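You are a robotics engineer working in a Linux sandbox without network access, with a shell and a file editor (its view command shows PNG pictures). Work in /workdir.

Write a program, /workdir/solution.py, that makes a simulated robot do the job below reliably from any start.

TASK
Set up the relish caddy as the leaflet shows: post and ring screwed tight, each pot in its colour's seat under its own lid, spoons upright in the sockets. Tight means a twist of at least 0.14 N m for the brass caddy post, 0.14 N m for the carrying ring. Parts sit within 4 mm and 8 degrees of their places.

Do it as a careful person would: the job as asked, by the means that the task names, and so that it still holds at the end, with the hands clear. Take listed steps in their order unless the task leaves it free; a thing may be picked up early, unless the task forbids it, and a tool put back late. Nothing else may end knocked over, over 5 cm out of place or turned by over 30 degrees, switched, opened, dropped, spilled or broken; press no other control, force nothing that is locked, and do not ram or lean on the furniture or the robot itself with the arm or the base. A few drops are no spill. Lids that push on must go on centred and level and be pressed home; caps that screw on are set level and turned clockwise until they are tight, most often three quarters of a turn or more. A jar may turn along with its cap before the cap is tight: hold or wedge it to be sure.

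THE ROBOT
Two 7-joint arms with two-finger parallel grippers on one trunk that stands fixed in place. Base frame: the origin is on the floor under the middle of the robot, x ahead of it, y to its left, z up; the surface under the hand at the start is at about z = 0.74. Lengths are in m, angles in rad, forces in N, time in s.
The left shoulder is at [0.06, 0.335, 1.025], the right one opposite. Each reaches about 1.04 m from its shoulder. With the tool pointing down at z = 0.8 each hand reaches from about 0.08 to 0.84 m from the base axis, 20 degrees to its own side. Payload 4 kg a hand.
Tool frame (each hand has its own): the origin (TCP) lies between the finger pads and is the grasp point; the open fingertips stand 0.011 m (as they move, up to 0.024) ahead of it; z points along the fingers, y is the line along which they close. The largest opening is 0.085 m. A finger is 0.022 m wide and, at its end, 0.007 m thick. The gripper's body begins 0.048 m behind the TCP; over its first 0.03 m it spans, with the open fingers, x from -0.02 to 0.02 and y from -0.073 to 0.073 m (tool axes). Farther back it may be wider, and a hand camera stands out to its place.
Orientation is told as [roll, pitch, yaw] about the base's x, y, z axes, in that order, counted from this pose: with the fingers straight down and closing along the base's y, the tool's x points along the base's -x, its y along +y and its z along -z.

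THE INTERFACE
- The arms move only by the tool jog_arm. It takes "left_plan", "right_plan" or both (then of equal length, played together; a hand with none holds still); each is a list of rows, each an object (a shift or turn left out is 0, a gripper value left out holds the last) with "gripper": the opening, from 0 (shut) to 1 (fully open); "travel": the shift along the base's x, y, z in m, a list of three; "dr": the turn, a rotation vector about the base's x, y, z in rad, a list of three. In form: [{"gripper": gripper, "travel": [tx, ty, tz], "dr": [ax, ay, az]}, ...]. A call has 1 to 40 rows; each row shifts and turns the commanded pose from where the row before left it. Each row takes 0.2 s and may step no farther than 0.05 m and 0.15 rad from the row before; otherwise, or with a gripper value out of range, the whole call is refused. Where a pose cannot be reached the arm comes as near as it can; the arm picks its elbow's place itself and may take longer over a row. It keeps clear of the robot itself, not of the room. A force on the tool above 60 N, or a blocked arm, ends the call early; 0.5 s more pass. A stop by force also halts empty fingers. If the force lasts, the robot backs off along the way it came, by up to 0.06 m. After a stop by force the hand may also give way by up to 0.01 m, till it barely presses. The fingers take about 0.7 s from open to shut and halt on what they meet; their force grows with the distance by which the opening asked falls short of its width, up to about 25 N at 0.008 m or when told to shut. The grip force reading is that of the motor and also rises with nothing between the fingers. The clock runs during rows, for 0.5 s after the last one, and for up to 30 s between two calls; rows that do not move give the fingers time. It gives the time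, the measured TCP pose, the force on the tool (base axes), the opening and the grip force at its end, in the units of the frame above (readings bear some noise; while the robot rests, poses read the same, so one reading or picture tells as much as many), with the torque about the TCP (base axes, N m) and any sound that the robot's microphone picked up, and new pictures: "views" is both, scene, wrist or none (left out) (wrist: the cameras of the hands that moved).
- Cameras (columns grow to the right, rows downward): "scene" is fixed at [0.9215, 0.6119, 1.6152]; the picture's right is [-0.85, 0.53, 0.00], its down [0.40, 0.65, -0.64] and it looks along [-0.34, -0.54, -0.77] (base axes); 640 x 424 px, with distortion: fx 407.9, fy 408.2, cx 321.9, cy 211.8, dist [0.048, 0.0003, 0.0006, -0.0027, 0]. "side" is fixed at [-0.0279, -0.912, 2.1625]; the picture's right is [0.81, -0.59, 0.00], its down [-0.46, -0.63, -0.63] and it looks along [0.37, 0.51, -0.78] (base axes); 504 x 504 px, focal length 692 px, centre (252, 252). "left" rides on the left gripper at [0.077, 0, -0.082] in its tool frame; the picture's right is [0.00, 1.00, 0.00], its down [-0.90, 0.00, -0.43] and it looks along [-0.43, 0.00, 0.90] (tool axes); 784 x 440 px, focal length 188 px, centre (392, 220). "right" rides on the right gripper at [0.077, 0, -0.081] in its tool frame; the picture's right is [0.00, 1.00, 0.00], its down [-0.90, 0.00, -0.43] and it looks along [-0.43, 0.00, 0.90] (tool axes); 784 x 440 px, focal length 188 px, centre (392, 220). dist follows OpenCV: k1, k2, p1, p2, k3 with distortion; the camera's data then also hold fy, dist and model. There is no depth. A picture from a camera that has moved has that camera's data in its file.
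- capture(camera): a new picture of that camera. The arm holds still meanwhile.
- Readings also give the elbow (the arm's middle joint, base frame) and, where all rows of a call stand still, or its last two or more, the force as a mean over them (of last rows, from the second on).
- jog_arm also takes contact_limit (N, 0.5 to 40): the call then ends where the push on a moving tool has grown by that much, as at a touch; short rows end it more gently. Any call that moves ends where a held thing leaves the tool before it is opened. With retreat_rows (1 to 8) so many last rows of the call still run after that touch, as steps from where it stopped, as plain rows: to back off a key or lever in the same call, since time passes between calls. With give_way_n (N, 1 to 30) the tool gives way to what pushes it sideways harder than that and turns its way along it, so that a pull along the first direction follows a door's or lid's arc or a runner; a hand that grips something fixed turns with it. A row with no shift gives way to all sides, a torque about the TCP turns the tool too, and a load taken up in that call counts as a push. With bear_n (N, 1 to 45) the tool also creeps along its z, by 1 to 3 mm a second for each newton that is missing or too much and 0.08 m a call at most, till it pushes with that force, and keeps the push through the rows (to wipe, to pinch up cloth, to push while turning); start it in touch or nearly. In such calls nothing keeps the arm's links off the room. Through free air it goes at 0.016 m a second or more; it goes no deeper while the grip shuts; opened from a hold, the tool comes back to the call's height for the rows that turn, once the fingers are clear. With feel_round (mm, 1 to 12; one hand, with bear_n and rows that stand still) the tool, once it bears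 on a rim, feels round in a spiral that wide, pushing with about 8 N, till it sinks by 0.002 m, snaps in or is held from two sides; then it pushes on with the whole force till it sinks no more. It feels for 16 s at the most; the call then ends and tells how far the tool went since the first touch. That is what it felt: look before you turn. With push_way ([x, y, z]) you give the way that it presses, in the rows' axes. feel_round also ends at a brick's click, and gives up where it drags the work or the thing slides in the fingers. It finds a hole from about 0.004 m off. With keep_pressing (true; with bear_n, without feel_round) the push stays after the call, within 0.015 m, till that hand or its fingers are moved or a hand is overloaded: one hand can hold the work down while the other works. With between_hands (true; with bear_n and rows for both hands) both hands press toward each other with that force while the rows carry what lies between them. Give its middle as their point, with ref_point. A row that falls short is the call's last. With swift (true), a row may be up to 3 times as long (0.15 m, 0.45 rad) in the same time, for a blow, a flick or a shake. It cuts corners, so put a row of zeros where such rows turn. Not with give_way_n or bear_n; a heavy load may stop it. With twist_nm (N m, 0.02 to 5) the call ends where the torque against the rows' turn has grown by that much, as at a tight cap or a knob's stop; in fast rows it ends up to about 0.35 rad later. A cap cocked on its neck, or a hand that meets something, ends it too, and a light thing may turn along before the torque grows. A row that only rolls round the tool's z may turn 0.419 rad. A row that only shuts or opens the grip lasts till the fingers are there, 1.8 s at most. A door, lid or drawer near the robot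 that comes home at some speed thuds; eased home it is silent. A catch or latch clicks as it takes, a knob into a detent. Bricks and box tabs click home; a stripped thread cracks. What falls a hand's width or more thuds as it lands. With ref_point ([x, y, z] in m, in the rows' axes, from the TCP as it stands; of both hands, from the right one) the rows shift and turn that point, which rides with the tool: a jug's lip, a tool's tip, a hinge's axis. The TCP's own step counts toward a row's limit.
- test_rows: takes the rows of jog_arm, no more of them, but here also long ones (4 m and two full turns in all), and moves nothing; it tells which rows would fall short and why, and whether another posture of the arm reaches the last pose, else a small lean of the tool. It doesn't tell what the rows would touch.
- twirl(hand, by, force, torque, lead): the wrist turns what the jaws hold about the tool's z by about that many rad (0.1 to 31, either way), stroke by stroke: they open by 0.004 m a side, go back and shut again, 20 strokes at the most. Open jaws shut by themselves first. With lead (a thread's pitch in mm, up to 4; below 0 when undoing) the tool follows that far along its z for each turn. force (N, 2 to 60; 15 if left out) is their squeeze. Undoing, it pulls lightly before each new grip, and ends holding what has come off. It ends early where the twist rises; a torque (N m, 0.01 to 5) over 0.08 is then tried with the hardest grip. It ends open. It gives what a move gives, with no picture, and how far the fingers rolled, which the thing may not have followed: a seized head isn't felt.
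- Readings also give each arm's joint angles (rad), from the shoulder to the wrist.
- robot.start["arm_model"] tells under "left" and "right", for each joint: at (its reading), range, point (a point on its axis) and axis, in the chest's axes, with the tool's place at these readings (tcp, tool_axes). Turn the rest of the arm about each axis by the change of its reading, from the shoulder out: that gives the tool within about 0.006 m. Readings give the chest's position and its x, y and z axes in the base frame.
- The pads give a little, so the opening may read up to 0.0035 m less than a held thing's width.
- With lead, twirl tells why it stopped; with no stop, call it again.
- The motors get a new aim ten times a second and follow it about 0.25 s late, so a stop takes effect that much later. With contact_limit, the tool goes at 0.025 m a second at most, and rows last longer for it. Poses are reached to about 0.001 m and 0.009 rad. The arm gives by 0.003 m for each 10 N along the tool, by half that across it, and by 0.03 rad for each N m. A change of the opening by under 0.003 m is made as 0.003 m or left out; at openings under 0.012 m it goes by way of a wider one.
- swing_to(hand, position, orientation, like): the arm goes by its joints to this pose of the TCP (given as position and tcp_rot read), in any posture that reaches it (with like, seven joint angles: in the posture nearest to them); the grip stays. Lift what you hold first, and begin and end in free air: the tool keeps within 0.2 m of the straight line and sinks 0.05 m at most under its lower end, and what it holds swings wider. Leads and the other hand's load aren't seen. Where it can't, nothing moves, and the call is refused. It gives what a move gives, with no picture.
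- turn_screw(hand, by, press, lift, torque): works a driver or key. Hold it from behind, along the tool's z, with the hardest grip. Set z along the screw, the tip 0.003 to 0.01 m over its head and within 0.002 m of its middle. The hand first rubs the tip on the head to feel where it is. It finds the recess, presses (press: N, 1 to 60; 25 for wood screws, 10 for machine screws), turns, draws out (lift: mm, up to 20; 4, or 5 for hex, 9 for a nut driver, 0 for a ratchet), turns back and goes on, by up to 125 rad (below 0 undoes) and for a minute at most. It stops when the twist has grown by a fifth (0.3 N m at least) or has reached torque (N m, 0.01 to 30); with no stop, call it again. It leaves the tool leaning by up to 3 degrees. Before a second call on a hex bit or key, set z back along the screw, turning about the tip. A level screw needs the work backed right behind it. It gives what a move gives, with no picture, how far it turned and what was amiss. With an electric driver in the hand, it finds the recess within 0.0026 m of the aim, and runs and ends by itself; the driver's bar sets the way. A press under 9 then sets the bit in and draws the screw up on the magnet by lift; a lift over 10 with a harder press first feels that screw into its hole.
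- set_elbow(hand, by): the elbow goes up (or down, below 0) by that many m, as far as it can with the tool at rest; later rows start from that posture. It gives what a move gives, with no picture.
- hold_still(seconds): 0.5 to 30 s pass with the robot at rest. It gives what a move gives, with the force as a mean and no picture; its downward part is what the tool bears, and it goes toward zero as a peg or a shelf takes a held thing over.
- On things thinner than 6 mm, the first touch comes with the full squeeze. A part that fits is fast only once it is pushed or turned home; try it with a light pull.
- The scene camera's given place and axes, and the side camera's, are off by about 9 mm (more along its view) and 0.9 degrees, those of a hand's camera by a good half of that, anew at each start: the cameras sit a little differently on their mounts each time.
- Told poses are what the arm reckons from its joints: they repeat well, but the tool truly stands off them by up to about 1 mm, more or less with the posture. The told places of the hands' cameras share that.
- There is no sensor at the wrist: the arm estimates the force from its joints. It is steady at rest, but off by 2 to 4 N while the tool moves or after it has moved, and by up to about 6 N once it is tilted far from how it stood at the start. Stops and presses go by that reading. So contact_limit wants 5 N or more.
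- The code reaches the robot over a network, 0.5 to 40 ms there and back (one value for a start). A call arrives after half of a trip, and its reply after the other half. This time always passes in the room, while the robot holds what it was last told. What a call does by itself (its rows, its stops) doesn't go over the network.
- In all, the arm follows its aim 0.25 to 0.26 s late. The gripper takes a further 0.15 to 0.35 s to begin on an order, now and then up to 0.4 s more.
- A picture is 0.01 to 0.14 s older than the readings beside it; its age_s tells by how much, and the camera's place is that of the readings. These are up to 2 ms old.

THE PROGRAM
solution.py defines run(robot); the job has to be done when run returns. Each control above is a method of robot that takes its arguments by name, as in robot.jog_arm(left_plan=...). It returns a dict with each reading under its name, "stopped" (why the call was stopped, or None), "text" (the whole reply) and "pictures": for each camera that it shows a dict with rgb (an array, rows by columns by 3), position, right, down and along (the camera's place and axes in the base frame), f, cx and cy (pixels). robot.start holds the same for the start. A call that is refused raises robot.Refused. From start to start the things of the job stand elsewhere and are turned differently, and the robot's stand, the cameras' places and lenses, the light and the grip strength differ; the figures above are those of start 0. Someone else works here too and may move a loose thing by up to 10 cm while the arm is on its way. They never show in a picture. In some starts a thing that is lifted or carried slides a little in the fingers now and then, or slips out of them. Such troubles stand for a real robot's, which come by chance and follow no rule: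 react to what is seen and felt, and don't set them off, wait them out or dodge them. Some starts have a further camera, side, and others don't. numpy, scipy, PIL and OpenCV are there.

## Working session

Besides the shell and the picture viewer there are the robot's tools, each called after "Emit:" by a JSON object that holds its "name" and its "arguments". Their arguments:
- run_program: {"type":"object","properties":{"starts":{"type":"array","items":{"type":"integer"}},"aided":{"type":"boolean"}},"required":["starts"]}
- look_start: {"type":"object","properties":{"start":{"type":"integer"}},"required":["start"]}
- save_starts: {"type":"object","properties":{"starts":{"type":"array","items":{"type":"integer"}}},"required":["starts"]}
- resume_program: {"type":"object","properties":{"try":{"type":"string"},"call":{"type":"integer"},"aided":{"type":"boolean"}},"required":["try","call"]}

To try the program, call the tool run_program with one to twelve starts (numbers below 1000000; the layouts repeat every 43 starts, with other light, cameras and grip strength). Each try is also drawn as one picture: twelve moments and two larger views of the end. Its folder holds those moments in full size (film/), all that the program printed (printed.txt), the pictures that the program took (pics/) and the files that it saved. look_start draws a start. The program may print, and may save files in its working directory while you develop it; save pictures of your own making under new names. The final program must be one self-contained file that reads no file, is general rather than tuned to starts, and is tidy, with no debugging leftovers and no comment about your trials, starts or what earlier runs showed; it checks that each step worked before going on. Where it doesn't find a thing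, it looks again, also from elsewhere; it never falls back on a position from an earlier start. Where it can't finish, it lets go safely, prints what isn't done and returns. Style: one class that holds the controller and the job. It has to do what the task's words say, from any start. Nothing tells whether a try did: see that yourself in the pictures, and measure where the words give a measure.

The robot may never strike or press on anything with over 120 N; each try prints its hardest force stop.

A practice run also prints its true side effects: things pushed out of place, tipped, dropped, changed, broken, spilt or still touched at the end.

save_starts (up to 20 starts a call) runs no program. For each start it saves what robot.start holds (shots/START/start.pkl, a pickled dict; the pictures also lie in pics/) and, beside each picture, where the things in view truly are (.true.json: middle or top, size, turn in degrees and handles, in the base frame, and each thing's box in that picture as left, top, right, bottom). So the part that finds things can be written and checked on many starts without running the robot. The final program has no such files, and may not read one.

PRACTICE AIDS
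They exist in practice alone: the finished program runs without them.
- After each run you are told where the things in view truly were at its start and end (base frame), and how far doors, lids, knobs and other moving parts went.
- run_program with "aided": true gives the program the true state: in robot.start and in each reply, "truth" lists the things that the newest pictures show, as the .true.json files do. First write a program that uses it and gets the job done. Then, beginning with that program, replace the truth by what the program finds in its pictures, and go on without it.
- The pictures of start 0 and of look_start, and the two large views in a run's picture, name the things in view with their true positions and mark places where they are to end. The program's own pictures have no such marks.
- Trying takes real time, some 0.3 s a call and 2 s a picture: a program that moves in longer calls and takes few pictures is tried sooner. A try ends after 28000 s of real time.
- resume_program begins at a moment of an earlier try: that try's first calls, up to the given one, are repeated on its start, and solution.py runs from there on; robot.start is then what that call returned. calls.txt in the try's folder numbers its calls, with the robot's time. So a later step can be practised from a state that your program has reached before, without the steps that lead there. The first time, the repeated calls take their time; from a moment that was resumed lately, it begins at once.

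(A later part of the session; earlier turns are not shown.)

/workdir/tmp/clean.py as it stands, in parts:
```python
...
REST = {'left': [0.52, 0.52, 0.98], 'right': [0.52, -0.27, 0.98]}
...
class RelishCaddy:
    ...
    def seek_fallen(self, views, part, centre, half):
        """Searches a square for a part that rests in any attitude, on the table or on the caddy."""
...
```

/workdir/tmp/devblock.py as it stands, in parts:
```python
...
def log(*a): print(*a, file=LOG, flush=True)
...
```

Emit:
{"name": "run_program", "arguments": {"starts": [14,16,18,19], "aided": true}}

```text
start 14: the program ran to its end; ended at 269 s after 144 calls; force stops 0; side effects: none; picture: runs/020_start14/film.png
truly, at the start (base frame, m): caddy foot middle [0.537, 0.226, 0.773], turned 35.0 degrees; caddy turntable middle [0.611, 0.575, 0.761], turned -56.0 degrees; red relish pot middle [0.63, -0.098, 0.771], turned -90.0 degrees; red pot lid middle [0.54, -0.022, 0.759], turned -90.0 degrees; green relish pot middle [0.63, 0.054, 0.771], turned -90.0 degrees; green pot lid middle [0.54, -0.174, 0.759], turned -90.0 degrees; yellow relish pot middle [0.63, -0.174, 0.771], turned -90.0 degrees; yellow pot lid middle [0.54, 0.054, 0.759], turned -90.0 degrees; blue relish pot middle [0.63, -0.022, 0.771], turned -90.0 degrees; blue pot lid middle [0.54, -0.098, 0.759], turned -90.0 degrees; relish spoon middle [0.712, 0.03, 0.793], turned -90.0 degrees; relish spoon middle [0.712, -0.03, 0.793], turned -90.0 degrees; relish spoon middle [0.712, -0.09, 0.793], turned -90.0 degrees; relish spoon middle [0.712, -0.15, 0.793], turned -90.0 degrees; brass caddy post middle [0.683, 0.424, 0.791], turned -91.0 degrees; carrying ring middle [0.533, 0.427, 0.771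], turned -91.0 degrees
truly, at the end (base frame, m): caddy foot middle [0.537, 0.226, 0.773], turned 35.0 degrees; caddy turntable middle [0.537, 0.226, 0.777], turned -49.0 degrees; red relish pot middle [0.63, -0.098, 0.771], turned -90.0 degrees; red pot lid middle [0.54, -0.022, 0.759], turned -90.0 degrees; green relish pot middle [0.63, 0.054, 0.771], turned -90.0 degrees; green pot lid middle [0.54, -0.174, 0.759], turned -90.0 degrees; yellow relish pot middle [0.63, -0.174, 0.771], turned -90.0 degrees; yellow pot lid middle [0.54, 0.054, 0.759], turned -90.0 degrees; blue relish pot middle [0.63, -0.022, 0.771], turned -90.0 degrees; blue pot lid middle [0.54, -0.098, 0.759], turned -90.0 degrees; relish spoon middle [0.712, 0.03, 0.793], turned -90.0 degrees; relish spoon middle [0.712, -0.03, 0.793], turned -90.0 degrees; relish spoon middle [0.712, -0.09, 0.793], turned -90.0 degrees; relish spoon middle [0.712, -0.15, 0.793], turned -90.0 degrees; brass caddy post middle [0.537, 0.226, 0.847], turned 168.0 degrees; carrying ring middle [0.537, 0.226, 0.917], turned 110.0 degrees
SKIP the turntable does not turn as it should
Traceback (most recent call last):
  File "solution.py", line 1605, in run
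    job.run()
    ~~~~~~~^^
  File "solution.py", line 1465, in run
    self.assemble()
    ~~~~~~~~~~~~~^^
  File "solution.py", line 1438, in assemble
    self.install(min(waiting, key=lambda part: np.linalg.norm(part.p - self.foot.p)))
    ~~~~~~~~~~~~^^^^^^^^^^^^^^^^^^^^^^^^^^^^^^^^^^^^^^^^^^^^^^^^^^^^^^^^^^^^^^^^^^^^^
  File "solution.py", line 1538, in install
    try: super().install(part)
         ~~~~~~~~~~~~~~~^^^^^^
  File "solution.py", line 1267, in install
    self.make_way(part)
    ~~~~~~~~~~~~~^^^^^^
  File "solution.py", line 1414, in make_way
    self.present(part.berth, self.front(), 12)
    ~~~~~~~~~~~~^^^^^^^^^^^^^^^^^^^^^^^^^^^^^^
  File "solution.py", line 1589, in g
    s.say(name, *[x.name for x in a if hasattr(x, 'name')]); return f(s, *a, **k)
                                                                    ~^^^^^^^^^^^^
  File "solution.py", line 1403, in present
    self.watch_turntable()
    ~~~~~~~~~~~~~~~~~~~~^^
  File "solution.py", line 1380, in watch_turntable
    if not self.track([self.look_from('right', place, attitude(self.front(), 20))], self.turntable):
                       ~~~~~~~~~~~~~~^^^^^^^^^^^^^^^^^^^^^^^^^^^^^^^^^^^^^^^^^^^^
  File "solution.py", line 749, in look_from
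    self.travel(hand, p, R, 0)
    ~~~~~~~~~~~^^^^^^^^^^^^^^^
  File "solution.py", line 1559, in travel
    return super().travel(hand, p, R, opening)
           ~~~~~~~~~~~~~~^^^^^^^^^^^^^^^^^^^^^
  File "solution.py", line 705, in travel
    for a, b in ((start, S), over), (over, above), (above, (np.array(p), R)):
                             ^^^^
UnboundLocalError: cannot access local variable 'over' where it is not associated with a value
real 369 cpu 33 MB 264

start 16: the program ran to its end; ended at 2196 s after 842 calls; force stops 1, the hardest at 64 N; side effects: none; picture: runs/020_start16/film.png
truly, at the start (base frame, m): caddy foot middle [0.585, 0.179, 0.773], turned 60.0 degrees; caddy turntable middle [0.612, 0.514, 0.761], turned -54.0 degrees; red relish pot middle [0.634, -0.148, 0.771], turned -89.0 degrees; red pot lid middle [0.543, -0.073, 0.759], turned -89.0 degrees; green relish pot middle [0.632, 0.004, 0.771], turned -89.0 degrees; green pot lid middle [0.545, -0.225, 0.759], turned -89.0 degrees; yellow relish pot middle [0.635, -0.224, 0.771], turned -89.0 degrees; yellow pot lid middle [0.542, 0.003, 0.759], turned -89.0 degrees; blue relish pot middle [0.633, -0.072, 0.771], turned -89.0 degrees; blue pot lid middle [0.544, -0.149, 0.759], turned -89.0 degrees; relish spoon middle [0.714, -0.019, 0.793], turned -89.0 degrees; relish spoon middle [0.715, -0.079, 0.793], turned -89.0 degrees; relish spoon middle [0.716, -0.139, 0.793], turned -89.0 degrees; relish spoon middle [0.717, -0.199, 0.793], turned -89.0 degrees; brass caddy post middle [0.691, 0.366, 0.791], turned -89.0 degrees; carrying ring middle [0.541, 0.362, 0.771], turned -89.0 degrees
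truly, at the end (base frame, m): caddy foot middle [0.585, 0.179, 0.773], turned 60.0 degrees; caddy turntable middle [0.586, 0.179, 0.777], turned -86.0 degrees; red relish pot middle [0.541, 0.221, 0.796], turned -114.0 degrees; red pot lid middle [0.542, 0.222, 0.832], turned -109.0 degrees; green relish pot middle [0.552, 0.147, 0.801], turned -18.0 degrees; green pot lid middle [0.566, 0.185, 0.811], turned -43.0 degrees; yellow relish pot middle [0.88, -0.035, 0.765], turned -19.0 degrees; yellow pot lid middle [0.757, 0.158, 0.755], turned 57.0 degrees; blue relish pot middle [0.624, 0.224, 0.795], turned 140.0 degrees; blue pot lid middle [0.624, 0.223, 0.831], turned 147.0 degrees; relish spoon middle [0.605, 0.081, 0.743], turned 120.0 degrees; relish spoon middle [0.454, -0.108, 0.8], turned 143.0 degrees; relish spoon middle [0.398, -0.082, 0.8], turned 143.0 degrees; relish spoon middle [0.342, -0.054, 0.8], turned 141.0 degrees; brass caddy post middle [0.585, 0.179, 0.847], turned 174.0 degrees; carrying ring middle [0.585, 0.179, 0.917], turned 116.0 degrees
SKIP the spoon 1 is out of reach
SKIP the spoon 2 is out of reach
SKIP the spoon 3 does not go into its place
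SKIP the spoon 4 does not go into its place
The caddy is set up.
real 4985 cpu 2162 MB 264

start 18: the program ran to its end; ended at 1242 s after 615 calls; force stops 0; side effects: none; picture: runs/020_start18/film.png
truly, at the start (base frame, m): caddy foot middle [0.56, 0.101, 0.773], turned -8.0 degrees; caddy turntable middle [0.584, 0.452, 0.761], turned -42.0 degrees; red relish pot middle [0.626, -0.211, 0.771], turned -90.0 degrees; red pot lid middle [0.536, -0.136, 0.759], turned -90.0 degrees; green relish pot middle [0.625, -0.059, 0.771], turned -90.0 degrees; green pot lid middle [0.536, -0.288, 0.759], turned -90.0 degrees; yellow relish pot middle [0.626, -0.287, 0.771], turned -90.0 degrees; yellow pot lid middle [0.535, -0.06, 0.759], turned -90.0 degrees; blue relish pot middle [0.626, -0.135, 0.771], turned -90.0 degrees; blue pot lid middle [0.536, -0.212, 0.759], turned -90.0 degrees; relish spoon middle [0.708, -0.083, 0.793], turned -90.0 degrees; relish spoon middle [0.708, -0.143, 0.793], turned -90.0 degrees; relish spoon middle [0.708, -0.203, 0.793], turned -90.0 degrees; relish spoon middle [0.708, -0.263, 0.793], turned -90.0 degrees; brass caddy post middle [0.689, 0.321, 0.791], turned -77.0 degrees; carrying ring middle [0.543, 0.289, 0.771], turned -77.0 degrees
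truly, at the end (base frame, m): caddy foot middle [0.56, 0.101, 0.773], turned -9.0 degrees; caddy turntable middle [0.56, 0.101, 0.777], turned -21.0 degrees; red relish pot middle [0.504, 0.076, 0.795], turned -60.0 degrees; red pot lid middle [0.504, 0.075, 0.831], turned -58.0 degrees; green relish pot middle [0.584, 0.046, 0.795], turned 24.0 degrees; green pot lid middle [0.583, 0.046, 0.831], turned 33.0 degrees; yellow relish pot middle [0.615, 0.124, 0.795], turned 118.0 degrees; yellow pot lid middle [0.614, 0.124, 0.831], turned 117.0 degrees; blue relish pot middle [0.536, 0.156, 0.795], turned -157.0 degrees; blue pot lid middle [0.535, 0.155, 0.831], turned -155.0 degrees; relish spoon middle [0.781, -0.09, 0.751], turned -108.0 degrees; relish spoon middle [0.641, 0.072, 0.817], turned 35.0 degrees; relish spoon middle [0.767, -0.207, 0.755], turned -89.0 degrees; relish spoon middle [0.529, 0.022, 0.817], turned -43.0 degrees; brass caddy post middle [0.56, 0.101, 0.847], turned -177.0 degrees; carrying ring middle [0.56, 0.101, 0.917], turned 110.0 degrees
SKIP the spoon 1 is out of reach
SKIP the spoon 3 is out of reach
The caddy is set up.
real 2394 cpu 680 MB 274

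start 19: the program ran to its end; ended at 2207 s after 819 calls; force stops 1, the hardest at 60 N; side effects: none; picture: runs/020_start19/film.png
truly, at the start (base frame, m): caddy foot middle [0.594, 0.135, 0.773], turned 154.0 degrees; caddy turntable middle [0.601, 0.462, 0.761], turned -53.0 degrees; red relish pot middle [0.63, -0.198, 0.771], turned -90.0 degrees; red pot lid middle [0.54, -0.122, 0.759], turned -90.0 degrees; green relish pot middle [0.63, -0.046, 0.771], turned -90.0 degrees; green pot lid middle [0.54, -0.274, 0.759], turned -90.0 degrees; yellow relish pot middle [0.63, -0.274, 0.771], turned -90.0 degrees; yellow pot lid middle [0.54, -0.046, 0.759], turned -90.0 degrees; blue relish pot middle [0.63, -0.122, 0.771], turned -90.0 degrees; blue pot lid middle [0.54, -0.198, 0.759], turned -90.0 degrees; relish spoon middle [0.712, -0.07, 0.793], turned -90.0 degrees; relish spoon middle [0.712, -0.13, 0.793], turned -90.0 degrees; relish spoon middle [0.712, -0.19, 0.793], turned -90.0 degrees; relish spoon middle [0.712, -0.25, 0.793], turned -90.0 degrees; brass caddy post middle [0.68, 0.314, 0.791], turned -88.0 degrees; carrying ring middle [0.531, 0.309, 0.771], turned -88.0 degrees
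truly, at the end (base frame, m): caddy foot middle [0.594, 0.135, 0.773], turned 154.0 degrees; caddy turntable middle [0.594, 0.134, 0.777], turned -21.0 degrees; red relish pot middle [0.539, 0.109, 0.795], turned -73.0 degrees; red pot lid middle [0.538, 0.108, 0.831], turned -66.0 degrees; green relish pot middle [0.619, 0.079, 0.795], turned 19.0 degrees; green pot lid middle [0.618, 0.079, 0.831], turned 33.0 degrees; yellow relish pot middle [0.65, 0.159, 0.795], turned 129.0 degrees; yellow pot lid middle [0.649, 0.158, 0.831], turned 116.0 degrees; blue relish pot middle [0.57, 0.19, 0.795], turned -157.0 degrees; blue pot lid middle [0.569, 0.189, 0.831], turned -155.0 degrees; relish spoon middle [0.677, 0.071, 0.743], turned 14.0 degrees; relish spoon middle [0.669, 0.105, 0.817], turned 36.0 degrees; relish spoon middle [0.558, 0.083, 0.771], turned 126.0 degrees; relish spoon middle [0.71, -0.025, 0.743], turned -163.0 degrees; brass caddy post middle [0.594, 0.135, 0.847], turned 172.0 degrees; carrying ring middle [0.594, 0.135, 0.917], turned 110.0 degrees
SKIP the spoon 1 is out of reach
SKIP the spoon 3 does not go into its place
SKIP the spoon 4 does not go into its place
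The caddy is set up.
real 4422 cpu 1816 MB 264
```

```bash
cd /workdir; sed -n '/confirm ring/,$p' runs/020_start14/log.txt | cut -c1-260 | head -50
```

```text
91 201s confirm ring
95 208s      track turntable ok 0.65/0.97/0.92 d0.4 err[-0.2 -2.2 0.5] dyaw -0.5
95 208s      sits_right ring 0.57/0.99/1.00 d[0.4 0.4 0.2]  err[0.2 -1.2 0.2] tilt 0.6/true 0 dyaw 0.4
96 215s present
   | 97 jog_arm right hand out of reach, approached as far as the arm can: row 4 (row 4: joint 6, 7 at its end (1 is at the shoulder); short by 0.003 m and 0.017 rad)
97 217s   SHORT right [-47.2 380.4 -134.7] [-0.442, 1.763, -2.667, 1.854, -1.611, -2.049, 3.061] o 0.0258
   | 98 jog_arm right hand out of reach, approached as far as the arm can: row 40 (row 40: joint 6, 7 at its end (1 is at the shoulder); short by 0.004 m and 0.017 rad)
98 225s   lower stop None F [-0.4, -2.2, 1.0] o 0.0258
   | 100 jog_arm right hand out of reach, approached as far as the arm can: row 1 (row 1: joint 6, 7 at its end (1 is at the shoulder); short by 0.014 m and 0.105 rad)
100 228s   SHORT right [23.0 336.1 -123.6] [-0.298, 1.541, -2.525, 1.84, -1.775, -2.058, 3.054] o 0.0
101 228s      track turntable ok 0.66/0.99/0.65 d1.0 err[-0.4 -1.2 0.5] dyaw -0.2
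   | 102 jog_arm right hand out of reach, approached as far as the arm can: row 1 (row 1: joint 6, 7 at its end (1 is at the shoulder); short by 0.012 m and 0.105 rad)
102 229s   SHORT right [13.6 317.6 -163.2] [-0.297, 1.543, -2.525, 1.838, -1.777, -2.056, 3.061] o 0.0258
   | 103 jog_arm right hand out of reach, approached as far as the arm can: row 1 (row 1: joint 6, 7 at its end (1 is at the shoulder); short by 0.003 m and 0.017 rad)
103 230s   lower stop None F [0.7, -0.2, 1.1] o 0.0258
   | 104 jog_arm right hand out of reach, approached as far as the arm can: row 4 (row 4: joint 6, 7 at its end (1 is at the shoulder); short by 0.013 m and 0.0 rad)
104 231s   SHORT right [-0.0 -10.6 21.6] [-0.33, 1.457, -2.536, 1.794, -1.848, -2.053, 3.061] o 0.0258
   | 105 jog_arm right hand out of reach, approached as far as the arm can: row 1 (row 1: joint 6, 7 at its end (1 is at the shoulder); short by 0.015 m and 0.105 rad)
105 233s   SHORT right [31.4 346.5 -154.3] [-0.328, 1.459, -2.534, 1.798, -1.848, -2.049, 3.06] o 0.0
106 233s      track turntable ok 0.64/0.99/0.74 d0.1 err[-0.4 -1.2 0.5] dyaw -0.2
   | 107 jog_arm right hand out of reach, approached as far as the arm can: row 1 (row 1: joint 6, 7 at its end (1 is at the shoulder); short by 0.013 m and 0.105 rad)
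107 234s   SHORT right [22.5 327.0 -194.3] [-0.326, 1.457, -2.532, 1.799, -1.848, -2.047, 3.056] o 0.0258
   | 108 jog_arm right hand out of reach, approached as far as the arm can: row 3 (row 3: joint 6, 7 at its end (1 is at the shoulder); short by 0.003 m and 0.017 rad)
108 235s   lower stop None F [-0.1, -0.7, 1.9] o 0.0258
   | 109 jog_arm right hand out of reach, approached as far as the arm can: row 3 (row 3: joint 6, 7 at its end (1 is at the shoulder); short by 0.013 m and 0.0 rad)
109 236s   SHORT right [-1.4 -14.5 32.9] [-0.33, 1.408, -2.538, 1.765, -1.894, -2.056, 3.063] o 0.0258
   | 110 jog_arm right hand out of reach, approached as far as the arm can: row 1 (row 1: joint 6, 7 at its end (1 is at the shoulder); short by 0.015 m and 0.105 rad)
110 237s   SHORT right [40.2 346.4 -172.7] [-0.325, 1.403, -2.532, 1.766, -1.892, -2.056, 3.058] o 0.0
111 237s      track turntable ok 0.66/0.99/0.76 d0.3 err[-0.5 -0.9 0.5] dyaw -0.2
   | 112 jog_arm right hand out of reach, approached as far as the arm can: row 1 (row 1: joint 6, 7 at its end (1 is at the shoulder); short by 0.013 m and 0.105 rad)
112 239s   SHORT right [31.1 327.1 -212.4] [-0.323, 1.401, -2.531, 1.768, -1.894, -2.054, 3.054] o 0.0258
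   | 113 jog_arm right hand out of reach, approached as far as the arm can: row 7 (row 7: joint 6, 7 at its end (1 is at the shoulder); short by 0.003 m and 0.017 rad)
113 241s   lower stop None F [-0.4, 0.6, 2.1] o 0.0258
   | 114 jog_arm right hand out of reach, approached as far as the arm can: row 2 (row 2: joint 6, 7 at its end (1 is at the shoulder); short by 0.012 m and 0.0 rad)
114 242s   SHORT right [-2.7 -18.6 45.0] [-0.3, 1.382, -2.512, 1.765, -1.913, -2.047, 3.065] o 0.0258
   | 115 jog_arm right hand out of reach, approached as far as the arm can: row 1 (row 1: joint 6, 7 at its end (1 is at the shoulder); short by 0.015 m and 0.105 rad)
115 243s   SHORT right [50.6 335.0 -173.2] [-0.298, 1.381, -2.512, 1.766, -1.913, -2.046, 3.063] o 0.0
116 243s      track turntable ok 0.64/0.99/0.78 d0.1 err[-0.5 -1.0 0.5] dyaw -0.2
   | 117 jog_arm right hand out of reach, approached as far as the arm can: row 1 (row 1: joint 6, 7 at its end (1 is at the shoulder); short by 0.013 m and 0.105 rad)
117 244s   SHORT right [41.6 315.1 -212.9] [-0.295, 1.375, -2.505, 1.768, -1.913, -2.046, 3.058] o 0.0258
   | 118 jog_arm right hand out of reach, approached as far as the arm can: row 2 (row 2: joint 6, 7 at its end (1 is at the shoulder); short by 0.003 m and 0.017 rad)
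118 245s   lower stop None F [0.8, -0.8, -0.2] o 0.0258
   | 119 jog_arm right hand out of reach, approached as far as the arm can: row 2 (row 2: joint 6, 7 at its end (1 is at the shoulder); short by 0.012 m and 0.0 rad)
119 246s   SHORT right [-2.6 -18.1 45.2] [-0.293, 1.356, -2.51, 1.752, -1.934, -2.049, 3.065] o 0.0258
   | 120 jog_arm right hand out of reach, approached as far as the arm can: row 1 (row 1: joint 6, 7 at its end (1 is at the shoulder); short by 0.015 m and 0.105 rad)
120 247s   SHORT right [56.5 332.4 -180.9] [-0.29, 1.351, -2.505, 1.754, -1.932, -2.049, 3.061] o 0.0
121 247s      track turntable ok 0.66/0.99/0.79 d0.4 err[-0.5 -0.5 0.5] dyaw -0.3
   | 122 jog_arm right hand out of reach, approached as far as the arm can: row 1 (row 1: joint 6, 7 at its end (1 is at the shoulder); short by 0.013 m and 0.105 rad)
122 249s   SHORT right [47.2 313.4 -220.5] [-0.286, 1.349, -2.503, 1.754, -1.934, -2.047, 3.058] o 0.0258
   | 123 jog_arm right hand out of reach, approached as far as the arm can: row 1 (row 1: joint 6, 7 at its end (1 is at the shoulder); short by 0.003 m and 0.017 rad)
```

View /workdir/runs/020_start14/film.png

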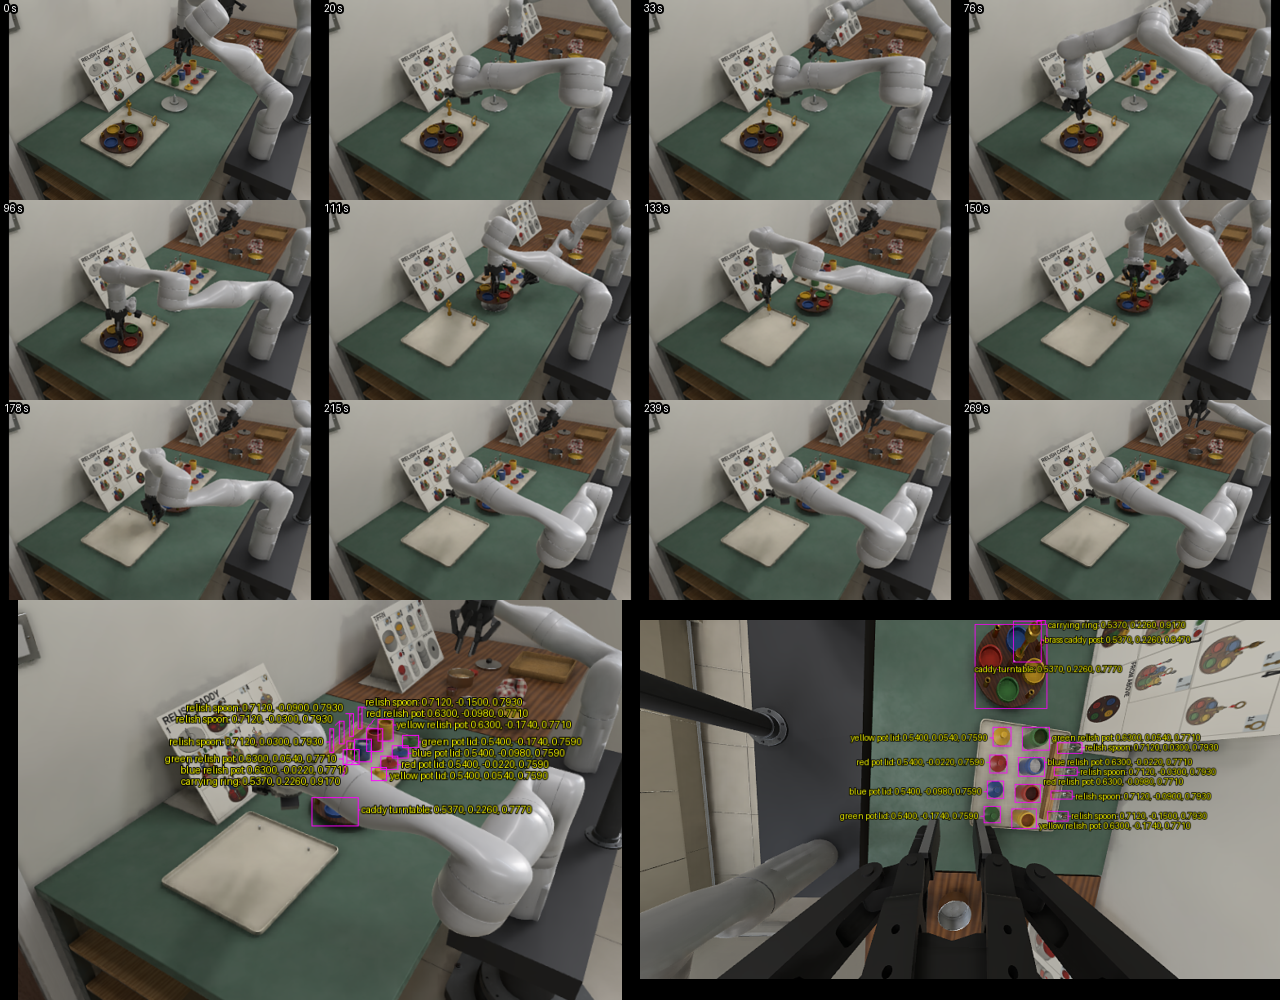

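```bash
cd /workdir
cat > solution.py <<'E'
import numpy as np
def show(tag,r):
    print(tag, round(r['time_s'],1), r['right_position'], r['right_tcp_rot'], r['right_joint angles'], r['right_elbow'], '|', [l for l in r['text'].split('\n') if l and not l.startswith(('left_','right_','chest','time_s'))])
def run(robot):
    show('start',robot.start)
    try:
        r=robot.swing_to(hand='right',position=[0.42,-0.335,1.05],orientation=[0,0,0],like=[-0.6,0.6,-1.4,1.4,0.6,1.6,2.4]); show('swing',r)
    except robot.Refused as e: print('refused',e)
E
```

```text
(no output)
```

Emit:
{"name": "resume_program", "arguments": {"try": "020_start14", "call": 97}}

```text
start 14: the program ran to its end; ended at 229 s after 1 calls; force stops 0; side effects: none; picture: runs/021_start14/film.png
truly, at the start (base frame, m): caddy foot middle [0.537, 0.226, 0.773], turned 35.0 degrees; caddy turntable middle [0.611, 0.575, 0.761], turned -56.0 degrees; red relish pot middle [0.63, -0.098, 0.771], turned -90.0 degrees; red pot lid middle [0.54, -0.022, 0.759], turned -90.0 degrees; green relish pot middle [0.63, 0.054, 0.771], turned -90.0 degrees; green pot lid middle [0.54, -0.174, 0.759], turned -90.0 degrees; yellow relish pot middle [0.63, -0.174, 0.771], turned -90.0 degrees; yellow pot lid middle [0.54, 0.054, 0.759], turned -90.0 degrees; blue relish pot middle [0.63, -0.022, 0.771], turned -90.0 degrees; blue pot lid middle [0.54, -0.098, 0.759], turned -90.0 degrees; relish spoon middle [0.712, 0.03, 0.793], turned -90.0 degrees; relish spoon middle [0.712, -0.03, 0.793], turned -90.0 degrees; relish spoon middle [0.712, -0.09, 0.793], turned -90.0 degrees; relish spoon middle [0.712, -0.15, 0.793], turned -90.0 degrees; brass caddy post middle [0.683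, 0.424, 0.791], turned -91.0 degrees; carrying ring middle [0.533, 0.427, 0.771], turned -91.0 degrees
truly, at the end (base frame, m): caddy foot middle [0.537, 0.226, 0.773], turned 35.0 degrees; caddy turntable middle [0.537, 0.226, 0.777], turned -49.0 degrees; red relish pot middle [0.63, -0.098, 0.771], turned -90.0 degrees; red pot lid middle [0.54, -0.022, 0.759], turned -90.0 degrees; green relish pot middle [0.63, 0.054, 0.771], turned -90.0 degrees; green pot lid middle [0.54, -0.174, 0.759], turned -90.0 degrees; yellow relish pot middle [0.63, -0.174, 0.771], turned -90.0 degrees; yellow pot lid middle [0.54, 0.054, 0.759], turned -90.0 degrees; blue relish pot middle [0.63, -0.022, 0.771], turned -90.0 degrees; blue pot lid middle [0.54, -0.098, 0.759], turned -90.0 degrees; relish spoon middle [0.712, 0.03, 0.793], turned -90.0 degrees; relish spoon middle [0.712, -0.03, 0.793], turned -90.0 degrees; relish spoon middle [0.712, -0.09, 0.793], turned -90.0 degrees; relish spoon middle [0.712, -0.15, 0.793], turned -90.0 degrees; brass caddy post middle [0.537, 0.226, 0.847], turned 168.0 degrees; carrying ring middle [0.537, 0.226, 0.917], turned 110.0 degrees
start 216.6 [0.5123, -0.2169, 0.9801] [-0.007, 0.626, -1.918] [-0.442, 1.763, -2.667, 1.854, -1.611, -2.049, 3.061] [0.4271, -0.5217, 0.9483] | ['right hand out of reach, approached as far as the arm can: row 4 (row 4: joint 6, 7 at its end (1 is at the shoulder); short by 0.003 m and 0.017 rad)', "right joints allow a turn about the tool's z of: [6.283, 0.0]"]
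swing 228.8 [0.4208, -0.3354, 1.0499] [0.006, -0.002, 0.0] [-1.009, 0.553, -1.553, 1.672, 0.552, 1.471, 2.543] [0.165, -0.519, 1.3859] | []
```

```bash
cd /workdir; cat > tmp/dg2.py <<'E'
import sys,re
for run in sys.argv[1:]:
    print('==',run)
    for l in open('/workdir/runs/%s/log.txt'%run):
        l=re.sub(r' +',' ',l.rstrip())
        if re.search(r'INJECT|FOUND|GRASP|SKIP|SHORT|force|touch stop|seek_fallen.*NOT|NOTHING|look_round|RESET|left the tool',l):
            m=re.search(r'touch stop \[([^\]]*)\]',l)
            if m and max(abs(float(x)) for x in m.group(1).split())<9: continue
            l=re.sub(r' F \[.*| cpu \d+| \d+s(?= )','',l); print(l[:120])
        else:
            m=re.search(r'err\[([^\]]*)\]',l)
            if m and max(abs(float(x)) for x in m.group(1).split())>5 and int(l.split()[0])>30 and 'still_there spoon' not in l: print(re.sub(r' \d+s(?= )','',l)[:120])
E
python3 tmp/dg2.py 020_start18 020_start19 | head -120
```

```text
== 020_start18
 | 87 jog_arm stopped in row 1 (left hand): the held thing left the tool; the commanded pose is now the measured one
87 SHORT left [58.5 -45.6 37.2] [-0.333, 0.766, -0.682, 1.655, 0.574, 0.927, 0.799] o 0.0
90 FOUND ring [543.3 288.5 772.0] standing
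131 INJECT drop green pot [625.8 -60.1 861.6] 2 16
137 FOUND green pot [625.9 -60.2 771.5] standing
215 INJECT drop red pot [580.7 -101.3 861.2] 7 21
225 FOUND red pot [604.6 -157.8 771.5] standing
337 INJECT drop red lid [524.5 -42.3 862.0] 6 14
344 FOUND red lid [529.4 -91.1 759.0] standing
424 INJECT drop green lid [523.0 -118.7 861.7] 9 20
435 FOUND green lid [528.0 -173.4 759.0] standing
465 INJECT drop spoon 1 [664.5 -56.9 878.4] 4 15
471 seek_fallen spoon 1 ok 0.60/0.90/1.00 err[-24.2 -45.1 2.0] tilt 97.0/true 102
475 seek_fallen spoon 1 ok 0.53/0.97/1.00 err[30.9 18.6 -30.6] tilt 67.0/true 0
475 FOUND spoon 1 [738.9 -124.4 762.4] fallen
480 GRASP spoon 1 right False 0.0124 yaw -65 tilt 0 z 0.7662
486 seek_fallen spoon 1 ok 0.64/0.97/1.00 err[-11.0 69.3 16.4] tilt 68.4/true 103
490 seek_fallen spoon 1 ok 0.60/0.97/1.00 err[-8.6 65.9 14.9] tilt 71.4/true 103
490 FOUND spoon 1 [765.4 -19.1 766.9] fallen
491 SHORT right [37.6 -52.4 -44.7] [0.52, 1.347, 0.771, 0.037, 2.452, -1.707, -0.929] o 0.0221
492 touch stop [43.6 -34.3 -71.8]
499 seek_fallen spoon 1 ok 0.73/0.59/1.00 err[81.9 137.5 40.3] tilt 65.6/true 103
503 seek_fallen spoon 1 ok 0.38/0.92/1.00 err[98.6 153.1 43.9] tilt 64.8/true 103
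503 FOUND spoon 1 [872.6 68.1 795.9] fallen
504 SHORT right [-237.3 -341.5 29.7] [0.59, 1.251, 0.874, 0.033, 2.403, -1.534, -0.358] o 0.0
506 touch stop [15.3 -13.1 -34.0]
508 SHORT left [-4.2 -2.9 9.6] [0.012, 1.127, -0.625, 0.752, 0.428, 0.892, 0.305] o 0.0204
509 SHORT left [-303.0 412.1 108.4] [0.072, 1.21, -0.599, 0.513, 0.365, 1.159, 0.342] o 0.0216
510 SHORT right [19.7 -26.1 -86.8] [0.508, 1.232, 1.065, 0.054, 2.173, -1.527, -0.241] o 0.0
512 SHORT right [-3.7 11.8 -87.4] [0.583, 1.237, 1.229, 0.035, 2.037, -1.55, -0.333] o 0.0
513 seek_fallen spoon 1 ok 0.46/0.97/1.00 err[28.6 158.4 -1.9] tilt 82.3/true 101
518 seek_fallen spoon 1 ok 0.55/0.97/1.00 err[24.9 139.8 0.1] tilt 90.4/true 101
518 FOUND spoon 1 [805.9 49.8 751.1] fallen
519 SKIP the spoon 1 is out of reach
555 INJECT drop spoon 3 [712.0 -202.9 879.4] 2 19
561 seek_fallen spoon 3 ok 0.62/0.97/1.00 err[-15.8 51.0 -0.2] tilt 77.8/true 107
566 seek_fallen spoon 3 ok 0.62/0.97/1.00 err[-20.6 51.9 1.1] tilt 80.0/true 107
566 FOUND spoon 3 [746.4 -155.1 756.1] fallen
569 touch stop [0.2 5.1 -11.4]
575 seek_fallen spoon 3 ok 0.65/0.97/1.00 err[-7.1 38.3 26.9] tilt 69.3/true 101
579 seek_fallen spoon 3 ok 0.63/0.97/0.98 err[9.1 59.5 15.5] tilt 71.6/true 101
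579 FOUND spoon 3 [790.1 -30.5 766.5] fallen
580 SHORT right [47.4 -37.3 -45.3] [0.483, 1.344, 0.806, 0.045, 2.421, -1.696, -0.894] o 0.0221
581 touch stop [52.7 -20.0 -72.8]
588 seek_fallen spoon 3 ok 0.60/0.97/0.95 err[20.9 119.7 5.8] tilt 100.9/true 101
592 seek_fallen spoon 3 ok 0.55/0.97/1.00 err[19.1 96.5 7.5] tilt 89.2/true 101
592 FOUND spoon 3 [800.1 6.5 758.5] fallen
592 SKIP the spoon 3 is out of reach
== 020_start19
117 INJECT drop green pot [618.0 -24.3 861.8] 3 15
123 FOUND green pot [630.1 -45.1 771.5] standing
199 INJECT drop red pot [542.7 105.5 829.3] 18 21
 | 202 jog_arm stopped in row 2 (right hand): the held thing left the tool; the commanded pose is now the measured one
202 SHORT right [65.8 -283.8 -52.6] [0.246, 0.934, -1.016, 1.614, 1.457, 0.881, 1.822] o 0.0235
208 FOUND red pot [541.8 105.9 795.5] mounted
240 FOUND yellow pot [607.4 -179.3 771.5] standing
306 INJECT drop red lid [541.6 -45.0 862.3] 5 14
316 FOUND red lid [540.9 -122.2 759.0] standing
392 INJECT drop green lid [540.9 -83.5 861.8] 10 21
402 FOUND green lid [539.6 -134.9 759.0] standing
430 INJECT drop spoon 1 [676.0 -39.0 879.0] 4 15
436 seek_fallen spoon 1 ok 0.64/0.80/0.60 err[15.8 -14.6 77.8] tilt 7.5/true 89
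440 seek_fallen spoon 1 ok 0.60/0.97/1.00 err[-5.3 -7.2 3.2] tilt 90.2/true 89
440 FOUND spoon 1 [762.7 -91.2 747.2] fallen
441 SHORT right [22.8 -25.5 -56.3] [0.367, 1.356, -0.873, 0.093, 0.901, 1.688, 2.185] o 0.022
442 touch stop [24.3 -7.8 -83.2]
448 seek_fallen spoon 1 ok 0.65/0.97/1.00 err[-3.0 -0.7 7.9] tilt 91.1/true 89
448 FOUND spoon 1 [765.0 -84.7 751.9] fallen
449 SHORT right [43.1 -38.0 -56.4] [0.52, 1.367, -0.609, 0.056, 0.93, 1.761, 1.478] o 0.022
450 touch stop [43.9 -28.7 -87.8]
456 FOUND spoon 1 [768.5 -85.6 747.3] fallen
457 SHORT right [25.9 -24.7 -64.0] [0.353, 1.349, -0.754, 0.058, 0.742, 1.714, 1.911] o 0.022
459 touch stop [1.1 2.7 -16.3]
465 seek_fallen spoon 1 ok 0.69/0.97/1.00 err[-20.1 66.3 41.4] tilt 65.0/true 90
469 seek_fallen spoon 1 ok 0.61/0.97/1.00 err[-3.9 85.8 22.3] tilt 64.7/true 90
469 FOUND spoon 1 [765.1 1.8 765.3] fallen
471 SHORT left [6.9 -11.5 -156.6] [0.33, 1.213, -0.55, 0.045, 0.358, 1.672, 0.677] o 0.022
474 GRASP spoon 1 left False 0.0 yaw 118 tilt -15 z 0.7798
477 SHORT left [-238.0 506.8 40.5] [0.353, 1.272, -0.494, 0.03, 0.323, 1.637, 0.681] o 0.022
480 SHORT right [-17.7 33.1 1.3] [0.276, 1.014, -0.538, 0.953, 0.592, 0.935, 2.463] o 0.0
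481 seek_fallen spoon 1 ok 0.69/0.97/1.00 err[-16.2 185.9 37.3] tilt 68.1/true 90
482 SHORT right [-11.8 18.6 -5.6] [0.312, 1.047, -0.534, 0.883, 0.648, 0.99, 2.609] o 0.0
484 SHORT right [-35.5 95.1 26.0] [0.342, 1.08, -0.565, 0.754, 0.579, 1.093, 2.609] o 0.0
485 seek_fallen spoon 1 ok 0.59/0.97/1.00 err[-2.7 209.3 21.3] tilt 69.1/true 90
485 FOUND spoon 1 [766.3 125.3 764.3] fallen
486 SHORT left [-248.4 440.1 21.9] [0.253, 1.251, -0.503, 0.019, 0.297, 1.7, 0.813] o 0.0215
487 SHORT left [-245.5 440.8 12.4] [0.251, 1.234, -0.503, 0.03, 0.295, 1.705, 0.808] o 0.022
 | 488 jog_arm right hand out of reach, approached as far as the arm can: row 4 (row 4: joint 4 at its end (1 is at the 
488 SHORT right [17.3 44.1 -73.5] [0.461, 1.176, -0.482, 0.459, 0.571, 1.293, 2.379] o 0.022
489 touch stop [20.1 57.7 -98.6]
492 SHORT left [-6.3 -26.7 -9.3] [-1.34, 0.763, -0.826, 1.503, -0.309, 1.075, 1.663] o 0.022
496 seek_fallen spoon 1 ok 0.57/0.97/1.00 err[-7.3 268.6 26.5] tilt 65.6/true 90
500 seek_fallen spoon 1 ok 0.54/0.97/1.00 err[-6.5 272.5 23.5] tilt 68.9/true 90
500 FOUND spoon 1 [762.5 188.5 766.5] fallen
502 SHORT right [92.9 -8.4 -107.9] [0.747, 1.304, -0.422, 0.061, 0.559, 1.506, 2.665] o 0.022
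503 touch stop [100.6 15.4 -130.8]
509 seek_fallen spoon 1 ok 0.62/0.97/1.00 err[91.6 357.4 25.5] tilt 63.1/true 90
513 seek_fallen spoon 1 ok 0.48/0.97/1.00 err[83.0 348.7 21.7] tilt 63.0/true 90
513 FOUND spoon 1 [852.0 264.7 764.7] fallen
514 SHORT right [-143.5 -446.5 1.6] [0.745, 1.216, -0.113, 0.035, 0.243, 1.578, 2.754] o 0.0
515 SHORT left [12.0 -9.5 -157.3] [0.15, 1.199, 0.492, 0.04, -0.333, 1.649, -0.763] o 0.022
516 touch stop [8.5 -1.6 -74.9]
519 SHORT left [-306.6 259.6 12.3] [0.154, 1.22, 0.086, 0.04, 0.072, 1.637, -0.812] o 0.022
520 SHORT right [23.4 -17.0 -79.5] [0.667, 1.22, 0.033, 0.031, 0.065, 1.552, 2.864] o 0.0
522 SHORT right [-9.2 18.3 -67.2] [0.724, 1.218, 0.187, 0.031, -0.072, 1.553, 2.822] o 0.0
523 seek_fallen spoon 1 ok 0.72/0.97/0.92 err[168.5 384.6 19.6] tilt 62.6/true 90
524 SHORT right [43.3 -35.9 -112.4] [0.688, 1.218, 0.309, 0.033, -0.202, 1.543, 2.852] o 0.0
526 SHORT right [-6.3 10.8 -59.6] [0.703, 1.22, 0.309, 0.028, -0.201, 1.55, 2.838] o 0.0
527 seek_fallen spoon 1 ok 0.64/0.80/0.63 err[171.8 400.3 17.8] tilt 89.0/true 90
527 FOUND spoon 1 [940.8 316.3 760.8] fallen
528 SKIP the spoon 1 is out of reach
563 INJECT drop spoon 3 [565.2 56.6 862.8] 17 19
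569 seek_fallen spoon 3 ok 0.71/0.97/1.00 err[-75.9 -139.9 43.9] tilt 4.8/true 90
574 seek_fallen spoon 3 ok 0.58/0.97/1.00 err[-79.9 -148.1 -19.1] tilt 84.9/true 90
574 FOUND spoon 3 [478.1 -65.1 751.9] fallen
579 GRASP spoon 3 right True 0.0032 yaw -91 tilt -45 z 0.7706
 | 581 jog_arm stops so far: 3, the hardest at 60 N | stopped in row 11 (right hand): the held thing left the tool; the 
581 SHORT right [61.2 97.4 -16.0] [0.579, 0.719, 0.522, 1.564, 2.257, -1.269, -0.869] o 0.0
585 seek_fallen spoon 3 ok 0.59/0.97/1.00 err[-94.4 -146.4 -21.5] tilt 90.6/true 90
```

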